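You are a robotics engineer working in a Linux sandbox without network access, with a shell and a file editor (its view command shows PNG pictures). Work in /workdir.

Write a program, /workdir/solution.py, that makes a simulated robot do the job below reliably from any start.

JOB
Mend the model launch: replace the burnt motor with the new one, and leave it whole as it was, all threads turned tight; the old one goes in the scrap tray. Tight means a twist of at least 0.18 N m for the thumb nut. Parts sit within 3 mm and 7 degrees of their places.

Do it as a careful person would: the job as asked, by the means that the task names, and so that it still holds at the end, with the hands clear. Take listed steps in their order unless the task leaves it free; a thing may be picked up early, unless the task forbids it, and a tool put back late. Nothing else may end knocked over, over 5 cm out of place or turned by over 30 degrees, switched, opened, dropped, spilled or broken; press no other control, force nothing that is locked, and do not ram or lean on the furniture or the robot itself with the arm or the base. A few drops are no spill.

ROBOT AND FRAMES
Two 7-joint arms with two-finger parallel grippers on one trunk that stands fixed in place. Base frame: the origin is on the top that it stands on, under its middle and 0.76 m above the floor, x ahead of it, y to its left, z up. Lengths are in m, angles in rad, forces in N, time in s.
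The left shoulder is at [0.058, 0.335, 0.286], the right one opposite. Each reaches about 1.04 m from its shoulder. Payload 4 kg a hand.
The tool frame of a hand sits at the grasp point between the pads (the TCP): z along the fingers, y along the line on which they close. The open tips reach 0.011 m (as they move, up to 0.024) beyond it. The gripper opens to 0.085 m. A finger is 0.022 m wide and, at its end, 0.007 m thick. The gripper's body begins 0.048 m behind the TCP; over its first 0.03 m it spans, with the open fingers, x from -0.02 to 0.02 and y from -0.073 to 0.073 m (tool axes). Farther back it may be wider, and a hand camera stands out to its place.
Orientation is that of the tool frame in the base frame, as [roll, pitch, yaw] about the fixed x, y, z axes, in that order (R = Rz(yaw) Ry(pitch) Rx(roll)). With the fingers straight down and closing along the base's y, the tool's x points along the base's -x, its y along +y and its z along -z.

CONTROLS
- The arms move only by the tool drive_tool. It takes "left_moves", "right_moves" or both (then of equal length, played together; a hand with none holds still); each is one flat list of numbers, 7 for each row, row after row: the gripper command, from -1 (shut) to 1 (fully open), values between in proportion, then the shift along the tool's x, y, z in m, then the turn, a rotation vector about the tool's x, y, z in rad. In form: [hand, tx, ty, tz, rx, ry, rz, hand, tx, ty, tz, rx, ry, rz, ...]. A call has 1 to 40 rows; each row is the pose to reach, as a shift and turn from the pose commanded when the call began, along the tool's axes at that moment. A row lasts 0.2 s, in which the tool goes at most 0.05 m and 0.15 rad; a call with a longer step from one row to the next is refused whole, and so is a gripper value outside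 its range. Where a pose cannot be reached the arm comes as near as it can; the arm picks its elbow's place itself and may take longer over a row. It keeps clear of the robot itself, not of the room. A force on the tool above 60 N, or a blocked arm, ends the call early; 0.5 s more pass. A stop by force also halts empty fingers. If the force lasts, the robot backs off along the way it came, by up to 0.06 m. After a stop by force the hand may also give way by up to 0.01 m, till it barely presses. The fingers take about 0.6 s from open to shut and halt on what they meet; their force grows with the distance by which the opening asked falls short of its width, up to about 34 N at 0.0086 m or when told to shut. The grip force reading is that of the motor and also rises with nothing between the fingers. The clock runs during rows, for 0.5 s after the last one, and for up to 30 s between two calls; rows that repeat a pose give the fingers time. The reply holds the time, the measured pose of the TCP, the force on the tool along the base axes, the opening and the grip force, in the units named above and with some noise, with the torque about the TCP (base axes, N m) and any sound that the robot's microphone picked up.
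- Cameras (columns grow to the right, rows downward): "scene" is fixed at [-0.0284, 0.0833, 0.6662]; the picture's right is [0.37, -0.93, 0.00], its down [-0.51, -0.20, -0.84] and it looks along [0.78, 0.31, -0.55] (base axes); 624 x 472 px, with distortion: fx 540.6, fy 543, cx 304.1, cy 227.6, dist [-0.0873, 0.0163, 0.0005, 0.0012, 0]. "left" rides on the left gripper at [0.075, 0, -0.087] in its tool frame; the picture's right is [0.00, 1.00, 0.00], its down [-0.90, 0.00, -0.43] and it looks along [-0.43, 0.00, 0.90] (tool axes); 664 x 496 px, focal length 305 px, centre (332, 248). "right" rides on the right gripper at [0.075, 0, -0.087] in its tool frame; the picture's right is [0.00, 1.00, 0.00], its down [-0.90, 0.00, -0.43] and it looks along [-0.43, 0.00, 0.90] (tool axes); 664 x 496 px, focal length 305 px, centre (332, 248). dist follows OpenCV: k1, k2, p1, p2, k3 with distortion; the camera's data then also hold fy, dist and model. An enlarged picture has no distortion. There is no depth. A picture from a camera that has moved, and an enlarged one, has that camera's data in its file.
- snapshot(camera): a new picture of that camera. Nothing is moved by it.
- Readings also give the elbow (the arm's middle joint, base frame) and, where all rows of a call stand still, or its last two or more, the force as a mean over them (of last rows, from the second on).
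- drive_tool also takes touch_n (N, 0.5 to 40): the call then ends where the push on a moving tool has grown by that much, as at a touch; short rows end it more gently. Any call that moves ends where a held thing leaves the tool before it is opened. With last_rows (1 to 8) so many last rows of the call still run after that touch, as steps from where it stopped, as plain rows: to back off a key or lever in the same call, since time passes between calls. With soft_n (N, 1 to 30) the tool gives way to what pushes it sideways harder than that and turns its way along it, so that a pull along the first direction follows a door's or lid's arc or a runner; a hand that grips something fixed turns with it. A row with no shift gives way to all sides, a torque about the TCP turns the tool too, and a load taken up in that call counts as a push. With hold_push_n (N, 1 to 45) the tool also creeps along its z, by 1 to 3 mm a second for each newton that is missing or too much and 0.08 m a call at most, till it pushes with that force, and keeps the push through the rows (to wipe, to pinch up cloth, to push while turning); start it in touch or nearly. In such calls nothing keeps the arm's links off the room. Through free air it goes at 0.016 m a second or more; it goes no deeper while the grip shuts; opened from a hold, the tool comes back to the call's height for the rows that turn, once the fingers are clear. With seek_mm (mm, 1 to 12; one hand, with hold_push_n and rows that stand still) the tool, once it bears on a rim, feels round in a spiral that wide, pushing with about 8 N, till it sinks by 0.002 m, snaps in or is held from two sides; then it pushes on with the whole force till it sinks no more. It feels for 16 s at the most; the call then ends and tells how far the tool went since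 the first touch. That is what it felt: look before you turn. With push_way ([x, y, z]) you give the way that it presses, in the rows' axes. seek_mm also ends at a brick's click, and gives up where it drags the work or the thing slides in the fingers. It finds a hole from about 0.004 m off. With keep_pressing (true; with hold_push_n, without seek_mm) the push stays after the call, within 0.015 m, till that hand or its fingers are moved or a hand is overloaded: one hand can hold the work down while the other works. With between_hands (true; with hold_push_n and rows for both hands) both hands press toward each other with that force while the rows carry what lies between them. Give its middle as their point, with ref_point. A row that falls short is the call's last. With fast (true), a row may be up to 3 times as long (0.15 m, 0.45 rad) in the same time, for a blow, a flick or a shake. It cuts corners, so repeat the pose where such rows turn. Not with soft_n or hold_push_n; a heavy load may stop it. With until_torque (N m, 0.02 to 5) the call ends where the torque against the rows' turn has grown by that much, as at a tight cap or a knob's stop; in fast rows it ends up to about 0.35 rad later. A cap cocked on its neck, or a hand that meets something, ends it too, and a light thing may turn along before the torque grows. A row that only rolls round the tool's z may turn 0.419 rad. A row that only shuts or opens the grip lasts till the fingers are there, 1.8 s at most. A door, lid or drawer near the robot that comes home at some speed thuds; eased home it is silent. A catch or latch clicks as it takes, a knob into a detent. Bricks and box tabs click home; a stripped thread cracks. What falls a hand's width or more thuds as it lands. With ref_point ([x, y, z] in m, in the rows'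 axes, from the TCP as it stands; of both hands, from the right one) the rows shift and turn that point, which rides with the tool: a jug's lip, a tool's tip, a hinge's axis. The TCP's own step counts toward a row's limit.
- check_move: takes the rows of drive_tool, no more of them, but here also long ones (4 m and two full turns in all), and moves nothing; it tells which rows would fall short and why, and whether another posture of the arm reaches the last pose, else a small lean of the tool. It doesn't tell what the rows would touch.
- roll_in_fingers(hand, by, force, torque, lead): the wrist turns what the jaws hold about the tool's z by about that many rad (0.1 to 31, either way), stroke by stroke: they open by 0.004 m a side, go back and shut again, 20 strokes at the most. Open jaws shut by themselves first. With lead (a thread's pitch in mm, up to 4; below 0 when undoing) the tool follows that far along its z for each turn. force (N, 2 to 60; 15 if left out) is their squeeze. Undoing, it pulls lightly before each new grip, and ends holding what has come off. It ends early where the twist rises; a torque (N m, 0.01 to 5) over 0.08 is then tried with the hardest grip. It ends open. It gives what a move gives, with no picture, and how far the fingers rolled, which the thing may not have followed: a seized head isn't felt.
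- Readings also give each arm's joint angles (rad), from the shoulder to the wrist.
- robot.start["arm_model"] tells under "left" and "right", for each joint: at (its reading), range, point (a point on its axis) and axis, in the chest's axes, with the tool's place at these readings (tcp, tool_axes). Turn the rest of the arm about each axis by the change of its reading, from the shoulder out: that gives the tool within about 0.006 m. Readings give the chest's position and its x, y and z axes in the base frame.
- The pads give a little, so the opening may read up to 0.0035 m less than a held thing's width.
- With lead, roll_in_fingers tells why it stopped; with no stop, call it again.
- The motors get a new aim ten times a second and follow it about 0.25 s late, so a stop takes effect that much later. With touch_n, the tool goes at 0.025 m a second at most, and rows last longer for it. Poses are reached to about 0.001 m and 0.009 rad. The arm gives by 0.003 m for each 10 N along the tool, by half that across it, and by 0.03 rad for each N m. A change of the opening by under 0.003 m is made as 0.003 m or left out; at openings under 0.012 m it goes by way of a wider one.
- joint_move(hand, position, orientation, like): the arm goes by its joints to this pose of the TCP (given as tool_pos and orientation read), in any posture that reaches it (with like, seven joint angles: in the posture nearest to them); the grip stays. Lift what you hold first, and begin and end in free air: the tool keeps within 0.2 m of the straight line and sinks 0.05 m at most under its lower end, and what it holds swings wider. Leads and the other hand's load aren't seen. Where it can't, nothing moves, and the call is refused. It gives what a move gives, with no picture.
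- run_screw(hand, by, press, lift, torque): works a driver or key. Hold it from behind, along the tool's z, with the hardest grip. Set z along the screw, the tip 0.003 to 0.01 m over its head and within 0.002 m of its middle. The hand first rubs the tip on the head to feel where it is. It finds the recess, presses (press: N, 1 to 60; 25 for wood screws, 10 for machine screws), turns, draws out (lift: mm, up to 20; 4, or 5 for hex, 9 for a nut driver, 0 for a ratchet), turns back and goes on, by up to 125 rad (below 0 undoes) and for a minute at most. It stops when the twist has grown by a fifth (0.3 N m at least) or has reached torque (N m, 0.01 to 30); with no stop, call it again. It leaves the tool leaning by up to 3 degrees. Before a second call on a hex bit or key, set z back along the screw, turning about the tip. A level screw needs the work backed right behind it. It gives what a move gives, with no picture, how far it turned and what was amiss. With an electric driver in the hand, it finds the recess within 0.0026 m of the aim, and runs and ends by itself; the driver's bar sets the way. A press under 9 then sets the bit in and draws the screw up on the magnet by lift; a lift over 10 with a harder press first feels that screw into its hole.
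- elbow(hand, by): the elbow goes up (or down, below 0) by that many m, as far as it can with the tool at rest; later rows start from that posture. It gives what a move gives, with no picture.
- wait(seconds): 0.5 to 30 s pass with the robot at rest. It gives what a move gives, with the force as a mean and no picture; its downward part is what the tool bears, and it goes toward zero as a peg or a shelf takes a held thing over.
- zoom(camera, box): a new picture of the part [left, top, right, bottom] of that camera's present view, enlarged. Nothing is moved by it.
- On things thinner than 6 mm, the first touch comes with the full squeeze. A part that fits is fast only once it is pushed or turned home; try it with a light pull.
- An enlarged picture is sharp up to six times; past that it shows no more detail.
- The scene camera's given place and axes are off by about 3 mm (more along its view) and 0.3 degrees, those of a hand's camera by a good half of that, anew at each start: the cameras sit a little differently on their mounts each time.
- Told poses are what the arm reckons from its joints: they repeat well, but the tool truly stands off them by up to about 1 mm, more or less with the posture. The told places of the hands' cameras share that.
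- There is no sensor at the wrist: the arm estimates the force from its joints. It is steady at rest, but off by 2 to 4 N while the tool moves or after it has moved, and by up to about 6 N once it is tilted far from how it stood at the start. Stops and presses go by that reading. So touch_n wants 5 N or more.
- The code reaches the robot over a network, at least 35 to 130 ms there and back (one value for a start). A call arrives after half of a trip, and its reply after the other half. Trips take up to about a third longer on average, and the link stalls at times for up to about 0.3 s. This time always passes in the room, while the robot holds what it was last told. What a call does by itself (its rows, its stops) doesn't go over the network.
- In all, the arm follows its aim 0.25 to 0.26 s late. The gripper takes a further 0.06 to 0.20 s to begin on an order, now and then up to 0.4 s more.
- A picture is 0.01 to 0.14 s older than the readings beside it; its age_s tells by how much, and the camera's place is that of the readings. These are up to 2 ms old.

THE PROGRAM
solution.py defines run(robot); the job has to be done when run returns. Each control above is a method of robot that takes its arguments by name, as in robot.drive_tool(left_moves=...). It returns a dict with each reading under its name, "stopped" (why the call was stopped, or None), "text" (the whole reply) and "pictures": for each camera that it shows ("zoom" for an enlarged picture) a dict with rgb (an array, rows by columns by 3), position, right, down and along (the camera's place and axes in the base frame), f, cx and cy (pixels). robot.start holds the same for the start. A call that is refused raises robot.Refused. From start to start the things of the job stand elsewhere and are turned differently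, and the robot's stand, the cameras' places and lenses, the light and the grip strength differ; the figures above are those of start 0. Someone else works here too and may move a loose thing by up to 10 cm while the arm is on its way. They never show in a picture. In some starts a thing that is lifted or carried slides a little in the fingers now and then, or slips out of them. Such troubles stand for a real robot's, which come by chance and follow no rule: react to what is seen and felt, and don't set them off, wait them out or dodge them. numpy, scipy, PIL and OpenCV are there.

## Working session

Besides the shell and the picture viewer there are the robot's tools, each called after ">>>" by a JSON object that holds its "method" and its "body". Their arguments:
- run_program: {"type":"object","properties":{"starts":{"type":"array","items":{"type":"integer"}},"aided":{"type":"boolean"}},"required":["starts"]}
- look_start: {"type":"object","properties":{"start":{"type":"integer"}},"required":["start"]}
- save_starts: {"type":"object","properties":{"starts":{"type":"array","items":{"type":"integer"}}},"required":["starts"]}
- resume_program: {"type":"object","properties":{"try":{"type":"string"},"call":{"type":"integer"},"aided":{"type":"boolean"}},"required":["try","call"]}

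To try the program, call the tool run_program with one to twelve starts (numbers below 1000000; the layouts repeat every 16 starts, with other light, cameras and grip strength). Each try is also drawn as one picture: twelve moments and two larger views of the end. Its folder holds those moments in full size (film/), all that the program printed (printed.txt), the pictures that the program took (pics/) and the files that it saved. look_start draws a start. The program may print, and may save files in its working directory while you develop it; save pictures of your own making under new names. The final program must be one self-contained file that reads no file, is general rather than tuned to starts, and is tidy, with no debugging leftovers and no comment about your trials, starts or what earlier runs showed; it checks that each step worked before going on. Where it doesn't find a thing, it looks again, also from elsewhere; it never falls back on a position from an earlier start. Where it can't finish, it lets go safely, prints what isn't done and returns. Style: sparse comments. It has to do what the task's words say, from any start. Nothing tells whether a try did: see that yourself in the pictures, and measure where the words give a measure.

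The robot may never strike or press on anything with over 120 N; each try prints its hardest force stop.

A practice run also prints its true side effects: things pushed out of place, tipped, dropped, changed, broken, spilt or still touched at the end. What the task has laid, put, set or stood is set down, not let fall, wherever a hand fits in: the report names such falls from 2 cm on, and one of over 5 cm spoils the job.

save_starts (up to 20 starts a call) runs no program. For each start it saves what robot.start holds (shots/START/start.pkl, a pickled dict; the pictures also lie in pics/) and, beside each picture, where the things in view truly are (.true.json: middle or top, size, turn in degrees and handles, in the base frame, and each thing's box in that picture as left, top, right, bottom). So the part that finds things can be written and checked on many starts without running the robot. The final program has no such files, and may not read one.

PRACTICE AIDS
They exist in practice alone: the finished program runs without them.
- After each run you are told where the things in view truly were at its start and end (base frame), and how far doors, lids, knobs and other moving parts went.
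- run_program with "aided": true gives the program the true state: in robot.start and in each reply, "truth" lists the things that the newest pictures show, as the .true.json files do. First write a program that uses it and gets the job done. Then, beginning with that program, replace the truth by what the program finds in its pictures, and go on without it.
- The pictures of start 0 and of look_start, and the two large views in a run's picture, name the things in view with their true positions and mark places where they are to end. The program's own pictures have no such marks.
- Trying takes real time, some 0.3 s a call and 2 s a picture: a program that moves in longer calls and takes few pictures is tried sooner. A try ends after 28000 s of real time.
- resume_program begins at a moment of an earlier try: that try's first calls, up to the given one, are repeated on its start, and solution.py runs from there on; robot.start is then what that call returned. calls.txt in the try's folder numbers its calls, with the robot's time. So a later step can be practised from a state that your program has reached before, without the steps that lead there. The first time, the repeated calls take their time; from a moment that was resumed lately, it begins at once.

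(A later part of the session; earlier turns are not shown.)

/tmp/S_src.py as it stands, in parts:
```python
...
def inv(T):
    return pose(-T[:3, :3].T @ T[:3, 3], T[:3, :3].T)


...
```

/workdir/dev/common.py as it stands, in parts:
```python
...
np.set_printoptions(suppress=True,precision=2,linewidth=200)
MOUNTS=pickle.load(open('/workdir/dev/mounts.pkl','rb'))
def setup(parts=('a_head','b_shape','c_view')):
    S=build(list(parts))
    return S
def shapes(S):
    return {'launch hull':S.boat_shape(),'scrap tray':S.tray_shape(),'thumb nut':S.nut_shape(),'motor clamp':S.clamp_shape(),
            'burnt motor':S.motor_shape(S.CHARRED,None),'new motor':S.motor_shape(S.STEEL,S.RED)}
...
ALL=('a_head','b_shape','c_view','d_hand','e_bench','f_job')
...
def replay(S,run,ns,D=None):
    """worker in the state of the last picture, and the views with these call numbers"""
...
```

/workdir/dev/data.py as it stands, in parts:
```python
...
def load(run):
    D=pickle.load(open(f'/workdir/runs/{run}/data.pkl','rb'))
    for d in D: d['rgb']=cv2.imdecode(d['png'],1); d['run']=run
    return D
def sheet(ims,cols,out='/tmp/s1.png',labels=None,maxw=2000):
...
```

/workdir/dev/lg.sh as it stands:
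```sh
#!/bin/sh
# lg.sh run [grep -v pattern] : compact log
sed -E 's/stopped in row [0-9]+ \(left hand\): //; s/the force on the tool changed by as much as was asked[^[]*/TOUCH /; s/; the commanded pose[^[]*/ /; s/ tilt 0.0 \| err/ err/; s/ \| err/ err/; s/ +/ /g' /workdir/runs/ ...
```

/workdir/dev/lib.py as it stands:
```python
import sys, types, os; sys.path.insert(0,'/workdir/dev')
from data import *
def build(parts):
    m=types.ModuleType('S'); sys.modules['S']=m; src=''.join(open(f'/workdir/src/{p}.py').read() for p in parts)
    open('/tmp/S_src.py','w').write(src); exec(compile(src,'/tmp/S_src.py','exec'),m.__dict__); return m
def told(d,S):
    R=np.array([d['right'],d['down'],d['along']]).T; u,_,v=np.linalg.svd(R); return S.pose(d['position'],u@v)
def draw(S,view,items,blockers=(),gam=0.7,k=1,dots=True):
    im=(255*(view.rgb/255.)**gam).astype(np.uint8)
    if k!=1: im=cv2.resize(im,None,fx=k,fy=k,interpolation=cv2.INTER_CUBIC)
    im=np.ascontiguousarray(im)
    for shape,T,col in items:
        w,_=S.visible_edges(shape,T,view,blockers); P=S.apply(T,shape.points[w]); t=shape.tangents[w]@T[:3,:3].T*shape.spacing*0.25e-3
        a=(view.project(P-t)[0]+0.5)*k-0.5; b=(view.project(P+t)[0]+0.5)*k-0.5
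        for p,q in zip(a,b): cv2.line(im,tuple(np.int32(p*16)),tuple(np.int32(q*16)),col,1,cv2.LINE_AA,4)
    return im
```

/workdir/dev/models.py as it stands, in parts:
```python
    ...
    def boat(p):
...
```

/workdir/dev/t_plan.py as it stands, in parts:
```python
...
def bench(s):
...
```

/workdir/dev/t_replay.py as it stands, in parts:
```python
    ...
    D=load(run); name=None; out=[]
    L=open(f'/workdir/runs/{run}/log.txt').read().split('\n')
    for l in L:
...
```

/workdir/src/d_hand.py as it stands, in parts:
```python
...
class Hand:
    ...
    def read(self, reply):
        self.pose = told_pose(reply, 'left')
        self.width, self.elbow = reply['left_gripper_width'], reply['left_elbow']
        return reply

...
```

```bash
cd /workdir; for s in 128 129 132 142; do dev/lg.sh 018_start$s 170 | grep -B2 "recover Stuck" | grep "spot" | tail -1; done; cd dev; export OMP_NUM_THREADS=1 OPENBLAS_NUM_THREADS=1; cat > /tmp/c.py <<'EOF'
import sys; sys.path.insert(0,'/workdir/dev')
from common import *
import re
S=setup(ALL); ims=[]; lab=[]
for s in (128,129,132,142):
    run=f'018_start{s}'; L=open(f'/workdir/runs/{run}/log.txt').read(); n=int(re.findall(r'#(\d+) +recover Stuck',L)[-1]); D=load(run)
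    ns=[d['n'] for d in D if d['n']<=n][-2:]; w,N,vs,ds=replay(S,run,ns,D); th=N['motor clamp']; T=S.inv(w.bench.boat.pose)@th.pose
    print(s,n,(T[:3,3]*1e3).round(1),'x',T[:3,0].round(2),'z',T[:3,2].round(2))
    for v in vs: ims.append((255*(v.rgb/255.)**.7).astype(np.uint8)); lab.append(s)
sheet(ims,4,labels=lab)
EOF
python3 /tmp/c.py
```

```text
 770.9 #386 spot -> 0.94 at (700.9 313.2 -10.9) yaw 1.6 tilt 90.1 err (-0.1 0.2 -0.9) tyaw 2.0 ttilt 90 
 620.1 #282 spot -> 0.70 at (686.3 441.9 34.2) yaw -22.1 tilt 89.4 err (0.3 -0.1 -1.8) tyaw -22.0 ttilt 90 
 486.6 #233 spot -> 0.81 at (721.1 450.5 30.5) yaw -3.7 tilt 1.2 err (-0.9 0.5 -0.5) tyaw -3.0 ttilt 0 
 693.3 #355 spot -> 0.93 at (701.2 467.6 36.0) yaw -6.4 tilt 141.0 err (0.2 0.6 0.0) tyaw -7.0 ttilt 40 
128 386 [ 61.8 -38.1   9.9] x [0.9  0.44 0.  ] z [ 0.44 -0.9   0.  ]
129 282 [-18.6 -37.   56.1] x [ 1.   -0.02  0.01] z [0.02 1.   0.  ]
132 233 [ -1.  -32.4  50.8] x [ 1.   -0.03  0.  ] z [-0.    0.02  1.  ]
142 355 [ -8.3 -36.5  54.9] x [ 1.   -0.05 -0.01] z [-0.04 -0.63 -0.78]
```

View /tmp/s1.png

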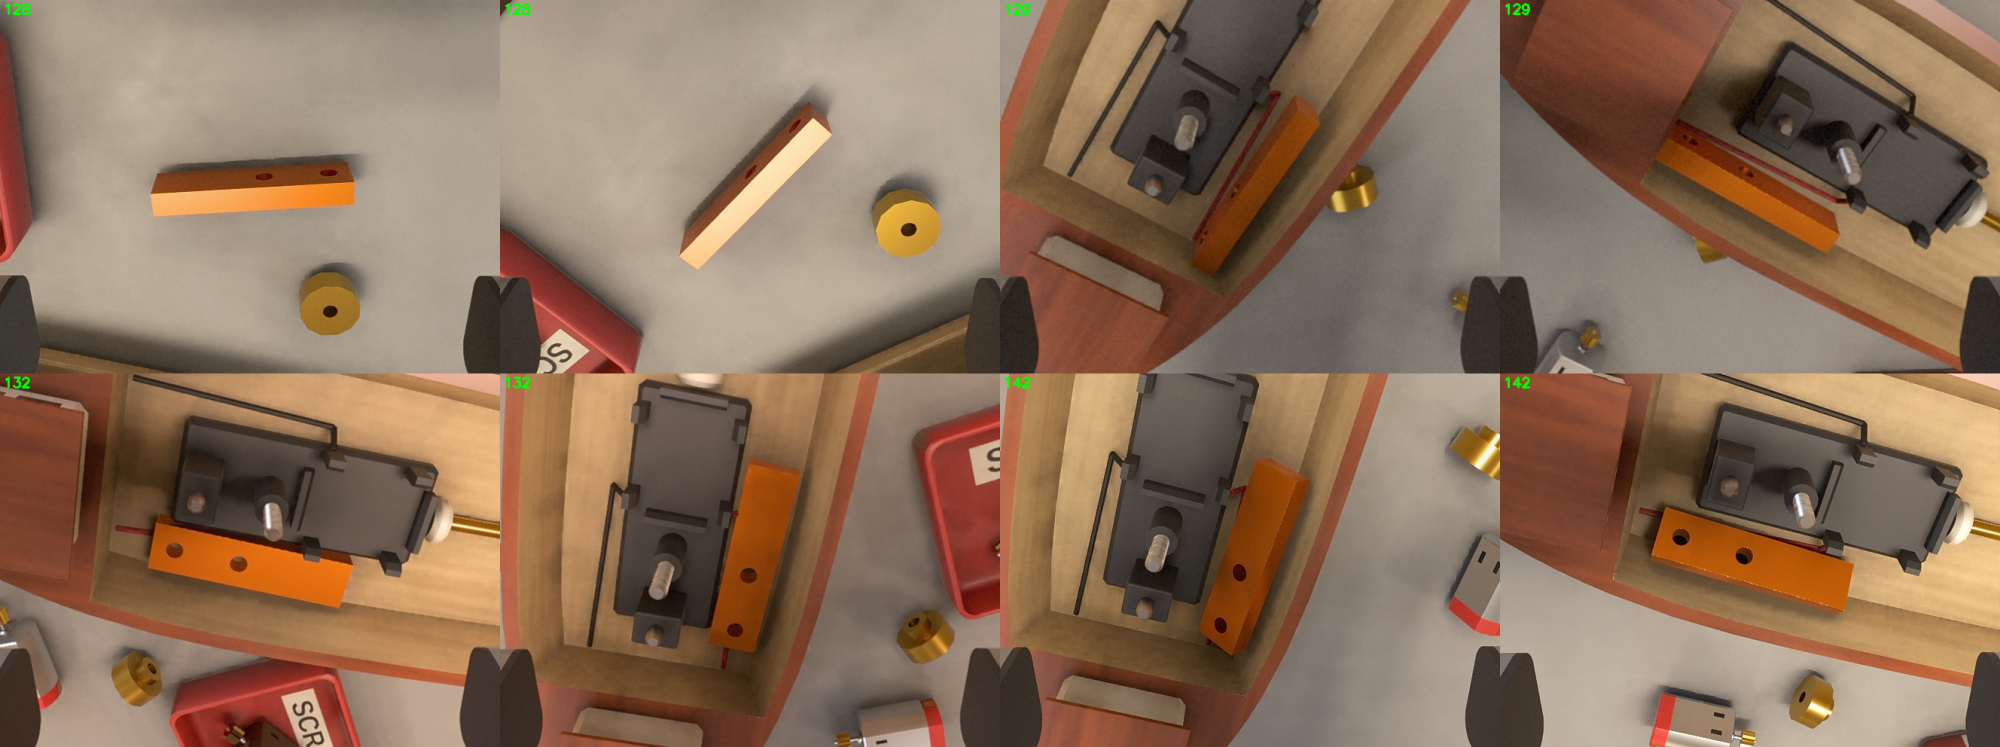

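```bash
cd /workdir && dev/lg.sh 018_start128 170 | awk -F'#' '{split($2,a," "); if (a[1]>=368 && a[1]<=383) print}' | grep -v locate | head -8; echo; dev/lg.sh 018_start131 420 | grep -m1 -B6 -A5 "out of reach" | cut -c1-420 | grep -v locate; echo; dev/lg.sh 018_start134 420 | grep -m1 -B5 -A3 "out of reach" | grep -v locate
```

```text
 726.5 #368 spot -> 0.61 at (703.3 315.8 -8.3) yaw 178.8 tilt 73.8 err (2.3 2.8 1.7) tyaw 2.0 ttilt 90 
 743.2 #374 spot -> 0.31 at (700.9 313.2 -10.4) yaw 1.5 tilt 90.1 err (-0.1 0.2 -0.4) tyaw 2.0 ttilt 90 
 758.5 #380 spot -> 0.83 at (701.4 313.2 -10.7) yaw 1.2 tilt 90.0 err (0.4 0.2 -0.7) tyaw 2.0 ttilt 90 
 758.5 #380 recover Stuck('the fingers find no room at the motor clamp')

 712.1 #376 spot -> 0.98 at (645.6 289.7 -7.5) yaw -96.7 tilt 90.0 err (0.1 0.4 -0.5) tyaw -97.0 ttilt 90 
 712.1 #376 pick thumb nut (633.8 291.1 4.4) lean 45 wrist [41. 0.] width 26 open 35 gap 4.4
 723.9 #381 close_on -> width 24.8 grip (0.0 0.0 17.5) credit 0.88 
 725.3 #382 put seat
 725.3 #383 feel_grip -> True 0.95 grip (0.1 0.0 18.6) at (635.8 290.9 2.1) yaw -107.0 tilt 86.1 err (0.3 0.6 -1.1) tyaw -97.0 ttilt 90 
 730.7 #384 STOP drive_tool None [0.6285, 0.2871, 0.019] [0.6, -1.3, -1.5] [-0.393, 1.923, -1.941, 1.862, -0.717, -2.053, -3.06] left hand out of reach, approached as far as the arm can: row 21 (row 21: joint 6, 7 at its end (1 is at the shoulder); short by 0.002 m and 0.14 rad) | left joints allow a turn about the tool's z of: [6.283, 0.0]
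thumb nut: the pose is out of reach
 730.7 #384 recover Trouble('the pose is out of reach')
 732.6 #385 STOP drive_tool TOUCH [0.6292, 0.2867, 0.0086] [0.2, -0.6, -0.5] [-0.398, 1.937, -1.922, 1.861, -0.702, -2.033, -3.061] 
 734.7 #387 STOP drive_tool None [0.6265, 0.2857, 0.0152] [0.8, -0.5, -1.2] [-0.394, 1.927, -1.93, 1.869, -0.716, -2.049, -3.068] left hand out of reach, approached as far as the arm can: row 2 (row 2: joint 6, 7 at its end (1 is at the shoulder); short by 0.007 m and 0.0 rad) | left joints allow a turn about the tool's z of: [6.283, 0.0]
Could not tighten the thumb nut: the pose is out of reach

 871.5 #440 put seat
 871.5 #441 feel_grip -> True 0.97 grip (-0.9 0.6 7.8) at (576.0 298.2 0.3) yaw 46.3 tilt 93.0 err (0.0 0.2 1.3) tyaw 46.0 ttilt 90 
 890.0 #445 STOP drive_tool TOUCH [0.5628, 0.269, -0.0029] [-1.7, 0.1, -0.5] [-0.623, 1.201, -0.972, 2.231, 2.457, 0.841, 1.347] 
 890.0 #445 lower -> True aim (563.1 269.9 -6.1) lean 36 wrist [34. 0.] off (-0.3 -0.9 3.2) 
 899.5 #449 STOP drive_tool None [0.5982, 0.2635, 0.1249] [0.1, -1.2, -0.2] [0.187, 0.703, 0.108, 1.45, 3.06, -0.97, 3.061] left hand out of reach, approached as far as the arm can: row 2 (row 2: joint 5, 7 at its end (1 is at the shoulder); short by 0.006 m and 0.157 rad) | left joints allow a turn about the tool's z of: [0.0, -4.189]
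motor clamp: the pose is out of reach
 899.5 #449 recover Trouble('the pose is out of reach')
```

```bash
cd /workdir && dev/lg.sh 018_start139 170 | sed -n '/bring thumb nut -> seat/,$p' | grep -v "locate\|TOUCH\|track_boat\| put " | sed -n '14,34p'; echo; dev/lg.sh 018_start142 170 | sed -n '/bring thumb nut -> table/,/bring new motor/p' | grep -v "locate\|TOUCH\|track_boat\| put \|feel_grip" | sed -n '4,44p'
```

```text
 673.0 #367 feel_grip -> True 0.23 grip (-0.2 0.0 17.0) at (686.5 396.2 4.6) yaw -81.5 tilt 81.9 err (-0.3 -4.2 0.2) tyaw -109.0 ttilt 1 
 678.3 #369 DRILL drop thumb nut (-38.5 -107.2 62.3)
thumb nut: drill
 678.3 #369 recover Dropped('drill')
 689.4 #377 spot -> 0.66 at (704.8 382.3 -7.0) yaw -106.5 tilt 90.0 err (0.4 -0.0 -0.0) tyaw -106.0 ttilt 90 
 702.2 #383 spot -> 0.91 at (704.6 382.6 -7.3) yaw -107.0 tilt 90.0 err (0.2 0.4 -0.3) tyaw -106.0 ttilt 90 
 702.2 #383 pick thumb nut (702.3 383.4 9.7) lean 0 wrist [60. 69.] width 16 open 25 gap 4.5
 710.8 #388 close_on -> width 15.9 grip (0.5 2.5 17.3) credit 0.63 
 712.2 #390 feel_grip -> True 0.86 grip (-1.0 2.5 18.7) at (704.4 381.9 6.3) yaw -104.7 tilt 89.3 err (0.0 -0.4 -1.7) tyaw -106.0 ttilt 90 
 720.0 #392 lower -> True aim (713.6 371.8 11.6) lean 7 wrist [ 60. -94.] off (0.3 -0.0 -1.3) 
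 728.5 #399 spot -> 0.95 at (712.2 368.2 -7.5) yaw 96.4 tilt 90.0 err (-0.3 -0.5 -0.5) tyaw 96.0 ttilt 90 
 728.5 #399 pick thumb nut (707.3 367.7 8.6) lean 17 wrist [27. 6.] width 26 open 35 gap 1.3
 737.3 #404 close_on -> width 24.9 grip (0.5 0.0 16.4) credit 0.79 
 738.7 #406 feel_grip -> True 0.84 grip (0.6 -0.0 16.1) at (708.1 368.4 7.4) yaw 96.0 tilt 90.1 err (-0.4 -0.3 0.4) tyaw 96.0 ttilt 90 
 743.4 #408 lower -> True aim (716.3 329.5 8.1) lean 17 wrist [29. 13.] off (0.5 -0.6 0.2) 
 752.1 #415 spot -> 0.93 at (721.5 330.1 -8.0) yaw 96.7 tilt 90.0 err (0.0 0.4 -1.0) tyaw 97.0 ttilt 90 
 752.1 #415 pick thumb nut (723.0 330.3 8.8) lean 5 wrist [75. 7.] width 26 open 35 gap 4.4
 763.9 #423 close_on -> width 25.2 grip (0.2 0.0 17.3) credit 0.78 
 765.3 #425 feel_grip -> True 0.88 grip (1.1 -0.0 16.2) at (723.3 331.3 7.7) yaw 96.4 tilt 90.0 err (-0.3 -0.4 -0.3) tyaw 95.0 ttilt 89 
 768.4 #427 lower -> True aim (721.9 329.8 9.1) lean 5 wrist [75. 8.] off (-0.2 0.1 0.2) 
 776.7 #434 spot -> 0.91 at (721.2 331.0 -7.3) yaw 96.8 tilt 90.0 err (0.7 0.3 -0.3) tyaw 97.0 ttilt 90 

 166.6 #76 close_on -> width 26.9 grip (0.4 0.0 16.4) credit 0.88 
 171.2 #80 DRILL drop thumb nut (-10.7 -54.8 120.5)
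thumb nut: drill
 171.2 #80 recover Dropped('drill')
 182.1 #88 spot -> 0.82 at (711.9 471.9 38.5) yaw -79.4 tilt 39.5 err (-0.1 1.2 0.6) tyaw -159.0 ttilt 40 
 182.1 #88 pick thumb nut (714.8 472.1 58.2) lean 8 wrist [88. 65.] width 29 open 38 gap 1.1
 207.2 #97 close_on -> width 27.5 grip (-0.9 -0.4 19.2) credit 0.83 
 213.7 #101 DRILL drop thumb nut (2.7 -59.1 117.6)
thumb nut: drill
 213.7 #101 recover Dropped('drill')
 223.1 #109 spot -> 0.87 at (710.4 485.8 40.2) yaw 174.1 tilt 179.3 err (0.4 0.8 0.7) tyaw -157.0 ttilt 180 
 223.1 #109 pick thumb nut (706.9 472.7 65.7) lean 28 wrist [ 53. -84.] width 27 open 36 gap 0.4
thumb nut: the fingers missed it
 237.0 #115 recover Trouble('the fingers missed it')
 238.0 #116 STOP drive_tool the held thing left the tool [0.704, 0.4624, 0.0842] [-0.8, -1.2, -3.0] [0.271, 0.998, 0.546, 1.21, 0.028, 0.864, 1.827] left joints allow a t
 238.0 #116 bring motor clamp -> table ========
 247.0 #121 spot -> 1.04 at (719.2 504.3 62.2) yaw -4.7 err (0.2 1.3 0.2) tyaw -5.0 ttilt 0 
 247.0 #121 pick motor clamp (719.2 504.2 79.2) lean 0 wrist [ 75. -19.] width 20 open 29 gap 2.8
 263.5 #130 close_on -> width 19.9 grip (-0.9 0.0 17.6) credit 0.91 
 273.9 #134 lower -> True aim (654.9 370.0 5.0) lean 1 wrist [50. 37.] off (0.7 0.2 -0.1) 
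 282.5 #142 ELBOW {'hand': 'left', 'by': 0.07089109758077095} [0.391, 0.2028, 0.512] [0.391, 0.99, 1.089, 1.3, -0.864, 1.344, -1.737]
 285.0 #142 STOP elbow None [0.6314, 0.3906, 0.126] [-0.6, -0.7, -1.5] [0.054, 0.794, 0.312, 1.286, -0.251, 1.1, -2.128] 
 285.0 #142 spot -> 1.11 at (655.4 369.6 -15.0) yaw 40.2 tilt 179.9 err (0.4 0.6 -0.0) tyaw 40.0 ttilt 0 
 285.0 #142 bring burnt motor -> tray ========
 292.7 #146 spot -> 0.82 at (749.6 502.5 46.2) yaw -5.0 tilt 0.1 err (-0.9 1.8 0.2) tyaw -5.0 ttilt 0 
 292.7 #146 pick burnt motor (744.7 502.9 64.1) lean 17 wrist [ 44. -27.] width 30 open 39 gap 1.2
 306.2 #152 close_on -> width 30.0 grip (-0.3 0.0 18.6) credit 0.80 
 310.9 #155 STOP drive_tool the held thing left the tool [0.8026, 0.4374, 0.0962] [-0.4, -0.4, -2.5] [-0.175, 1.028, -0.033, 0.915, -0.012, 0.88, 0.155] left joints allow
burnt motor: the part slipped out of the fingers
 310.9 #155 recover Dropped('the part slipped out of the fingers')
 320.2 #163 spot -> 0.67 at (805.7 480.1 41.7) yaw 4.2 tilt 122.4 err (-0.8 2.7 0.7) tyaw 4.0 ttilt 65 
 334.6 #169 spot -> 0.78 at (806.1 479.2 41.4) yaw 3.6 tilt 114.8 err (-0.4 1.6 0.4) tyaw 4.0 ttilt 65 
 334.6 #169 pick burnt motor (802.0 480.9 59.8) lean 8 wrist [ 76. -69.] width 48 open 57 gap 2.8
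 352.3 #176 close_on -> width 47.7 grip (3.8 0.0 18.8) credit 0.81 
 364.9 #183 lower -> True aim (888.8 341.5 16.8) lean 29 wrist [ 59. -55.] off (0.3 0.6 -0.3) 
 375.2 #190 spot -> 0.77 at (899.6 331.4 0.2) yaw 25.5 tilt 98.2 err (0.3 0.6 1.0) tyaw 25.0 ttilt 82 
 375.2 #190 bring new motor -> table ========
 384.4 #194 bring thumb nut -> table ========
 393.6 #198 spot -> 0.77 at (711.7 485.8 39.7) yaw 51.4 tilt 179.6 err (-0.2 0.9 0.2) tyaw -159.0 ttilt 180 
 393.6 #198 pick thumb nut (707.8 492.7 65.6) lean 17 wrist [ 63. -90.] width 27 open 36 gap 0.9
 415.4 #204 close_on -> width 18.5 grip (-2.4 4.5 35.9) credit 0.84 
```

```bash
cd /workdir && wc -l src/*.py dev/*.py && cat dev/make.sh dev/ed.py dev/lg.sh && cat src/a_head.py src/b_shape.py
```

```text
    89 src/a_head.py
   250 src/b_shape.py
   235 src/c_view.py
   144 src/d_hand.py
   380 src/e_bench.py
   488 src/f_job.py
   104 dev/ba.py
    70 dev/base.py
   127 dev/collect1.py
    29 dev/common.py
    11 dev/comp.py
    14 dev/data.py
    20 dev/dots.py
    27 dev/drill.py
     5 dev/ed.py
    20 dev/grid.py
    79 dev/hooks.py
    16 dev/lib.py
    33 dev/mock0.py
    74 dev/models.py
    20 dev/ortho.py
   167 dev/rough.py
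    12 dev/sheet.py
     7 dev/short.py
     6 dev/show.py
    19 dev/t_boat.py
    42 dev/t_drop.py
    15 dev/t_fing.py
    22 dev/t_over.py
    47 dev/t_plan.py
    17 dev/t_replay.py
     8 dev/t_spot.py
    10 dev/t_stuck.py
  2607 total
#!/bin/sh
# make.sh [extra dev files...] : builds solution.py
cd /workdir; cat src/a_head.py src/b_shape.py src/c_view.py src/d_hand.py src/e_bench.py src/f_job.py > solution.py
for f in "$@"; do cat dev/$f.py >> solution.py; done
python3 -c "import ast;ast.parse(open('solution.py').read())" && wc -l solution.py
def sub(f,a,b,n=1):
    s=open(f).read(); assert s.count(a)>=1,(f,a); open(f,'w').write(s.replace(a,b) if n==0 else s.replace(a,b,n))
def cut(f,a,b,new):
    s=open(f).read(); i=s.index(a); k=s.index(b,i) if b else len(s); open(f,'w').write(s[:i]+new+s[k:])
a,b,c,d,e,j=['/workdir/src/%s.py'%n for n in ('a_head','b_shape','c_view','d_hand','e_bench','f_job')]
#!/bin/sh
# lg.sh run [grep -v pattern] : compact log
sed -E 's/stopped in row [0-9]+ \(left hand\): //; s/the force on the tool changed by as much as was asked[^[]*/TOUCH /; s/; the commanded pose[^[]*/ /; s/ tilt 0.0 \| err/ err/; s/ \| err/ err/; s/ +/ /g' /workdir/runs/$1/log.txt | grep -v "track_boat -> False n1" | cut -c1-${2:-170}
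"""Replaces the burnt motor of the model launch, with the left arm and its camera.

Poses are 4 x 4 matrices in the base frame. Shapes are written in millimetres and kept in metres.
"""
import dataclasses
import functools
import itertools

import cv2
import numpy as np
from numpy.lib.stride_tricks import sliding_window_view
from scipy.spatial.transform import Rotation

X, Y, Z = np.eye(3)
MM = 1e-3
DEG = np.pi / 180


class Trouble(Exception):
    """A step did not go as planned."""


class Dropped(Trouble):
    """The part is no longer in the fingers."""


class Stuck(Trouble):
    """Trying the same again is of little use."""


# ---------------------------------------------------------------- poses

def rot(vector):
    return Rotation.from_rotvec(vector).as_matrix()


def rotvec(matrix):
    return Rotation.from_matrix(matrix[:3, :3]).as_rotvec()


def pose(position=(0, 0, 0), turn=np.eye(3)):
    T = np.eye(4)
    T[:3, :3], T[:3, 3] = turn, position
    return T


def inv(T):
    return pose(-T[:3, :3].T @ T[:3, 3], T[:3, :3].T)


def apply(T, points):
    return np.asarray(points) @ T[:3, :3].T + T[:3, 3]


def unit(v):
    return v / np.maximum(np.linalg.norm(v, axis=-1, keepdims=True), 1e-12)


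def angle(a, b):
    return float(np.arccos(np.clip(unit(a) @ unit(b), -1, 1)))


def wrap(a):
    return (a + np.pi) % (2 * np.pi) - np.pi


def heading(T):
    return float(np.arctan2(T[1, 0], T[0, 0]))


def swing(a, b):
    """The shortest rotation that takes direction a to direction b, as a vector."""
    axis = np.cross(a, b)
    if np.linalg.norm(axis) < 1e-9:
        axis = np.cross(a, X if abs(a[0]) < 0.9 else Y)
    return unit(axis) * angle(a, b)


def raised(T, by):
    return pose(by * Z) @ T


def backed(T, by):
    return T @ pose(-by * Z)


def at_height(T, z):
    return raised(T, z - T[2, 3])

# ---------------------------------------------------------------- shapes

def ring(radius, z, count=12, x=0.0, y=0.0):
    a = np.arange(count) * 2 * np.pi / count
    return np.stack([x + radius * np.cos(a), y + radius * np.sin(a), np.full(count, float(z))], 1)


def rectangle(x0, x1, y0, y1, z, corner=0.0):
    if not corner:
        return np.array([[x0, y0, z], [x1, y0, z], [x1, y1, z], [x0, y1, z]], float)
    c = corner
    return np.array([[x0 + c, y0, z], [x1 - c, y0, z], [x1, y0 + c, z], [x1, y1 - c, z],
                     [x1 - c, y1, z], [x0 + c, y1, z], [x0, y1 - c, z], [x0, y0 + c, z]], float)


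def along_x(points):
    return np.roll(points, 1, axis=1)


class Shape:
    """Convex solids, with points along the edges that show as lines and points over the faces."""

    def __init__(self, spacing):
        self.spacing = spacing
        self.faces, self.lines, self.patches = [], [], []
        self.lookalikes = [np.eye(4)]

    def line(self, a, b, normal, other=None, smooth=False):
        """An edge between two faces; a smooth one shows only where it is the outline."""
        a, b = np.array(a, float), np.array(b, float)
        count = int(np.linalg.norm(b - a) / self.spacing + 0.52)
        other = normal if other is None else other
        for s in (np.arange(max(count, 1)) + 0.5) / max(count, 1):
            self.lines.append([*(a + s * (b - a)) * MM, *unit(b - a), *normal, *other, smooth])

    def chain(self, points, normal, other=None, closed=True):
        for a, b in zip(points, np.roll(points, -1, axis=0) if closed else points[1:]):
            self.line(a, b, normal, other)

    def loft(self, low, high, edges='low high side', colour=None):
        """The solid between two polygons that have the same number of corners."""
        low, high = np.array(low, float), np.array(high, float)
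        corners = np.vstack([low, high])
        count = len(low)
        polygons = [np.array([low[i - 1], low[i], high[i], high[i - 1]]) for i in range(count)] + [low, high]
        normals = np.array([unit(np.cross(p, np.roll(p, -1, axis=0)).sum(0)) for p in polygons])
        normals *= np.sign([n @ (p.mean(0) - corners.mean(0)) for n, p in zip(normals, polygons)])[:, None]
        self.faces.append(np.c_[normals, (corners @ normals.T).max(0) * MM])
        for i in range(count):
            if 'low' in edges:
                self.line(low[i - 1], low[i], normals[i], normals[-2], 'rims' in edges)
            if 'high' in edges:
                self.line(high[i - 1], high[i], normals[i], normals[-1], 'rims' in edges)
            if 'side' in edges:
                following = normals[(i + 1) % count]
                self.line(low[i], high[i], normals[i], following, 'rims' in edges or normals[i] @ following > 0.78)
        for polygon, normal in zip(polygons, normals):
            for point in spread(polygon, 2 * self.spacing):
                self.patches.append([*point * MM, *normal, -1 if colour is None else colour])

    def box(self, x0, x1, y0, y1, z0, z1, **options):
        self.loft(rectangle(x0, x1, y0, y1, z0), rectangle(x0, x1, y0, y1, z1), **options)

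    def finish(self):
        lines, patches = np.reshape(self.lines, (-1, 13)), np.reshape(self.patches, (-1, 7))
        self.points, self.tangents, self.normals, self.others = np.split(lines[:, :12], 4, axis=1)
        self.smooth = lines[:, 12] > 0
        self.planes = np.vstack(self.faces)
        self.starts = np.cumsum([0] + [len(f) for f in self.faces[:-1]])
        patches = patches[self.distance(patches[:, :3] + 0.3 * MM * patches[:, 3:6]) > 0]
        self.skin, self.skin_normals, self.skin_colours = patches[:, :3], patches[:, 3:6], patches[:, 6].astype(int)
        self.hull = np.vstack([self.points, self.skin])
        self.middle, self.half = (self.hull.max(0) + self.hull.min(0)) / 2, np.ptp(self.hull, axis=0) / 2
        self.radius = float(np.linalg.norm(self.hull, axis=1).max())
        return self

    def distance(self, points):
        """How far points lie outside the shape; never more than the true distance."""
        heights = points @ self.planes[:, :3].T - self.planes[:, 3]
        return np.maximum.reduceat(heights, self.starts, axis=-1).min(-1)

    def hides(self, points, eye):
        """Which points a solid hides from the eye; the solid that houses the eye hides none."""
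        near, far = [p @ self.planes[:, :3].T - self.planes[:, 3] + 0.3 * MM for p in (points, eye)]
        slope = far - near
        crossing = -near / np.where(np.abs(slope) < 1e-9, 1e-9, slope)
        enter = np.maximum.reduceat(np.where(slope < 0, crossing, 0), self.starts, axis=1)
        leave = np.minimum.reduceat(np.where(slope < 0, 1, crossing), self.starts, axis=1)
        outside = np.maximum.reduceat(far, self.starts) > 5 * MM
        return ((np.minimum(leave, 1) > np.maximum(enter, 0)) & outside).any(1)

    def facing(self, eye):
        rays = eye - self.points
        first, second = (rays * self.normals).sum(1) > 0, (rays * self.others).sum(1) > 0
        return np.where(self.smooth, first != second, first | second)

    def coloured(self, eye):
        """Each colour of the shape, with its points that face the eye."""
        facing = (unit(eye - self.skin) * self.skin_normals).sum(1) > 0.3
        return [(colour, np.flatnonzero(facing & (self.skin_colours == colour)))
                for colour in np.unique(self.skin_colours) if colour >= 0]


def spread(polygon, spacing):
    """Points spread over a flat convex polygon."""
    middle = polygon.mean(0)
    if len(polygon) == 4:
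        a, b, c, d = polygon
        counts = [int(np.linalg.norm(q - a) / spacing) + 1 for q in (b, d)]
        s, t = [((np.arange(n) + 0.5) / n) for n in counts]
        return [(1 - v) * (a + u * (b - a)) + v * (d + u * (c - d)) for u in s for v in t]
    size = np.linalg.norm(polygon - middle, axis=1).max()
    return middle + 0.62 * (polygon - middle)[::1 if size > spacing else 4]


RED, ORANGE, BRASS, STEEL, CHARRED = range(5)
DECK_HEIGHT, FLOOR_HEIGHT, STUD_HEIGHT = 76.3, 46.7, 97.0


def boat_shape():
    """The origin is on the table under the stud, and x points aft."""
    s = Shape(4)
    x = np.array([-175, -150, -120, -90, -59, -30, 0, 35, 80, 141, 206])
    beam = np.array([0.01, 18.1, 35.2, 47.1, 54.6, 58.5, 59.9, 59.9, 59, 56, 50.4])
    well, rim, sole = x[4:10], beam[4:10] - 6, beam[4:10] * 0.765
    deck, floor = DECK_HEIGHT, FLOOR_HEIGHT

    def outline(xs, halves, z):
        side = np.c_[xs, halves, np.full(len(xs), z)]
        return np.vstack([side * [1, -1, 1], side[::-1]])

    for line in outline(x, beam, deck), outline(well, rim, deck), outline(well, sole, floor):
        s.chain(line, Z)
    s.loft(outline(np.maximum(x[:5], -140 + np.arange(5)), 0.7 * beam[:5], 30), outline(x[:5], beam[:5], deck), '')
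    s.loft(outline(x[9:], 0.75 * beam[9:], 30), outline(x[9:], beam[9:], deck), '')
    s.loft(outline(well, 0.75 * beam[4:10], 30), outline(well, sole + 6, floor), '')
    for side, i in itertools.product((-1, 1), range(5)):
        s.loft(*[np.array([[well[j], sole[j], floor], [well[j], sole[j] + 6, floor], [well[j], rim[j] + 6, deck],
                           [well[j], rim[j], deck]]) * [1, side, 1] for j in (i, i + 1)], '')
    s.box(-113.3, -61.7, -27.5, 27.5, 97, 98.9, edges='high')
    s.box(-110, -63, -25, 25, deck, 100, edges='')
    s.box(-135, 166, -55, 55, 0, 10, edges='')
    for chock in (-69, 117):
        s.box(chock, chock + 10, -44, 44, 10, 30, edges='')
    s.spacing = 2.5
    plate = [rectangle(-35.7, 61.5, -20.9, 20.9, z, 2) for z in (floor, 52.7)]
    s.loft(*plate, 'low high rims')
    s.box(-34.4, 60.2, -19.6, 19.6, 52.7, 54, edges='')
    s.loft(ring(5.5, 54), ring(5.5, 74), '')
    s.loft(ring(3.1, 74, 16), ring(3.1, STUD_HEIGHT - 1.5, 16), 'side')
    s.box(-32, -20, -8, 8, 54, 77, edges='')
    s.loft(ring(3.05, 77, 16, -26), ring(3.05, 84, 16, -26), 'side')
    for post, side in itertools.product((17.05, 49.05), (-1, 1)):
        s.box(post, post + 5.9, side * 15.6, side * 20.05, 54, 67.1, edges='high side')
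    for stop in (11, 57.5):
        s.box(stop, stop + 3.4, -13, 13, 54, 60, edges='')
    s.loft(along_x(ring(9, 65, 8, 0, 50)), along_x(ring(9, 72, 8, 0, 50)), '')
    s.loft(along_x(ring(3, 72, 16, 0, 49.1)), along_x(ring(3, 141, 16, 0, 49.1)), 'side')
    return s.finish()


def tray_shape():
    s = Shape(4)
    s.chain(rectangle(-59.8, 59.8, -44.8, 44.8, 27.8, 4.7), Z)
    s.chain(rectangle(-57.4, 57.4, -42.4, 42.4, 27.8, 2.7), Z)
    s.box(-56, 56, -41, 41, 0, 4, edges='', colour=RED)
    for side in (-1, 1):
        s.box(side * 55.5, side * 59.5, -41, 41, 0, 27.5, edges='', colour=RED)
        s.box(-56, 56, side * 40.5, side * 44.5, 0, 27.5, edges='', colour=RED)
    return s.finish()


def nut_shape():
    s = Shape(2.3)
    s.loft(ring(13.6, -5.5), ring(13.6, 5.5), colour=BRASS)
    s.loft(ring(7, -10.5), ring(7, -5.5), colour=BRASS)
    s.chain(ring(3.25, 5.5), Z)
    s.chain(ring(3.25, -10.5), -Z)
    s.lookalikes = [pose(turn=rot(a * DEG * X) @ rot(b * DEG * Z)) for a in (0, 180) for b in (0, 15)]
    return s.finish()


def clamp_shape():
    s = Shape(2.5)
    s.box(-40.1, 40.1, -10.08, 10.08, -4.95, 4.95, colour=ORANGE)
    for side in (-1, 1):
        s.chain(ring(3.6, side * 4.95, x=-5), side * Z)
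        s.chain(ring(3.45, side * 4.95, x=-31), side * Z)
    s.lookalikes.append(pose(turn=rot(np.pi * Z)))
    return s.finish()


def motor_shape(body, cap):
    """The pinion is at the +x end."""
    s = Shape(2.5)
    arc = np.arcsin(11.5 / 15) * np.linspace(-1, 1, 5)
    arc = np.r_[arc, arc + np.pi]

    def section(x):
        return np.c_[np.full(10, x), 15 * np.cos(arc), 15 * np.sin(arc)]

    s.loft(section(-20.6), section(-12.9), 'low side', cap)
    s.loft(section(-12.9), section(20.4), 'high side', body)
    for a, b in zip(section(-12.9), np.roll(section(-12.9), 1, axis=0)):
        s.line(a, b, unit((a + b) * [0, 1, 1]))
    for side, top in itertools.product((-1, 1), repeat=2):
        s.chain(rectangle(9.15, 15.1, side * 3.75, side * 6.25, top * 11.5), top * Z)
    s.loft(along_x(ring(4.7, 28.2, 10)), along_x(ring(4.7, 35, 10)))
    s.lookalikes = [pose(turn=rot(a * DEG * Z) @ rot(b * DEG * X)) for a in (0, 180) for b in range(0, 180, 30)]
    return s.finish()


def pad_shape():
    """The light sides of the two pads at full opening, in the tool frame."""
    s = Shape(1.5)
    for side in (-1, 1):
        s.chain(along_x(rectangle(side * 44.3, side * 49.45, -26.35, 7.9, 11)), X)
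        s.box(-11, 10.5, side * 44.3, side * 49.45, -26.35, 7.9, edges='')
    return s.finish()


def tip_length(opening):
    """How far the fingertips reach beyond the TCP; they swing forward as they close."""
    return 0.024 - 0.013 * (max(opening - 0.02, 0) / 0.065) ** 2


@functools.cache
def gripper_shape(opening_mm):
    s = Shape(3)
    half, tip = opening_mm / 2, tip_length(opening_mm * MM) / MM
    for side in (-1, 1):
        s.loft(rectangle(-11, 11, side * half, side * (half + 7), tip - 38),
               rectangle(-11, 11, side * half, side * (half + 7), tip - 3.5))
        s.loft(rectangle(-11, 11, side * half, side * (half + 7), tip - 3.5),
               rectangle(-8, 8, side * half, side * (half + 7), tip), 'high')
        s.loft(rectangle(-8, 8, side * (half + 7), side * (half + 13.5), tip - 38),
               rectangle(-6.5, 6.5, side * (half + 7), side * (half + 13), tip - 9), 'high side')
    s.spacing = 7
    for side in (-1, 1):
        s.loft(rectangle(-14, 14, side * half, side * (half + 16), tip - 37),
               rectangle(-19, 19, side * half, side * min(half + 38, 75), tip - 50))
        s.box(-20, 20, side * min(half, 20), side * max(min(half + 38, 75), 66), -92, tip - 50)
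    s.box(-21, 21, -25, 25, -92, -48)
    s.spacing = 12
    s.loft(ring(48, -350, 8), ring(48, -83, 8))
    s.box(-56, -30, -25, 25, -150, -83)
    s.box(40, 100, -46, 46, -117, -88.5)
    return s.finish()
```

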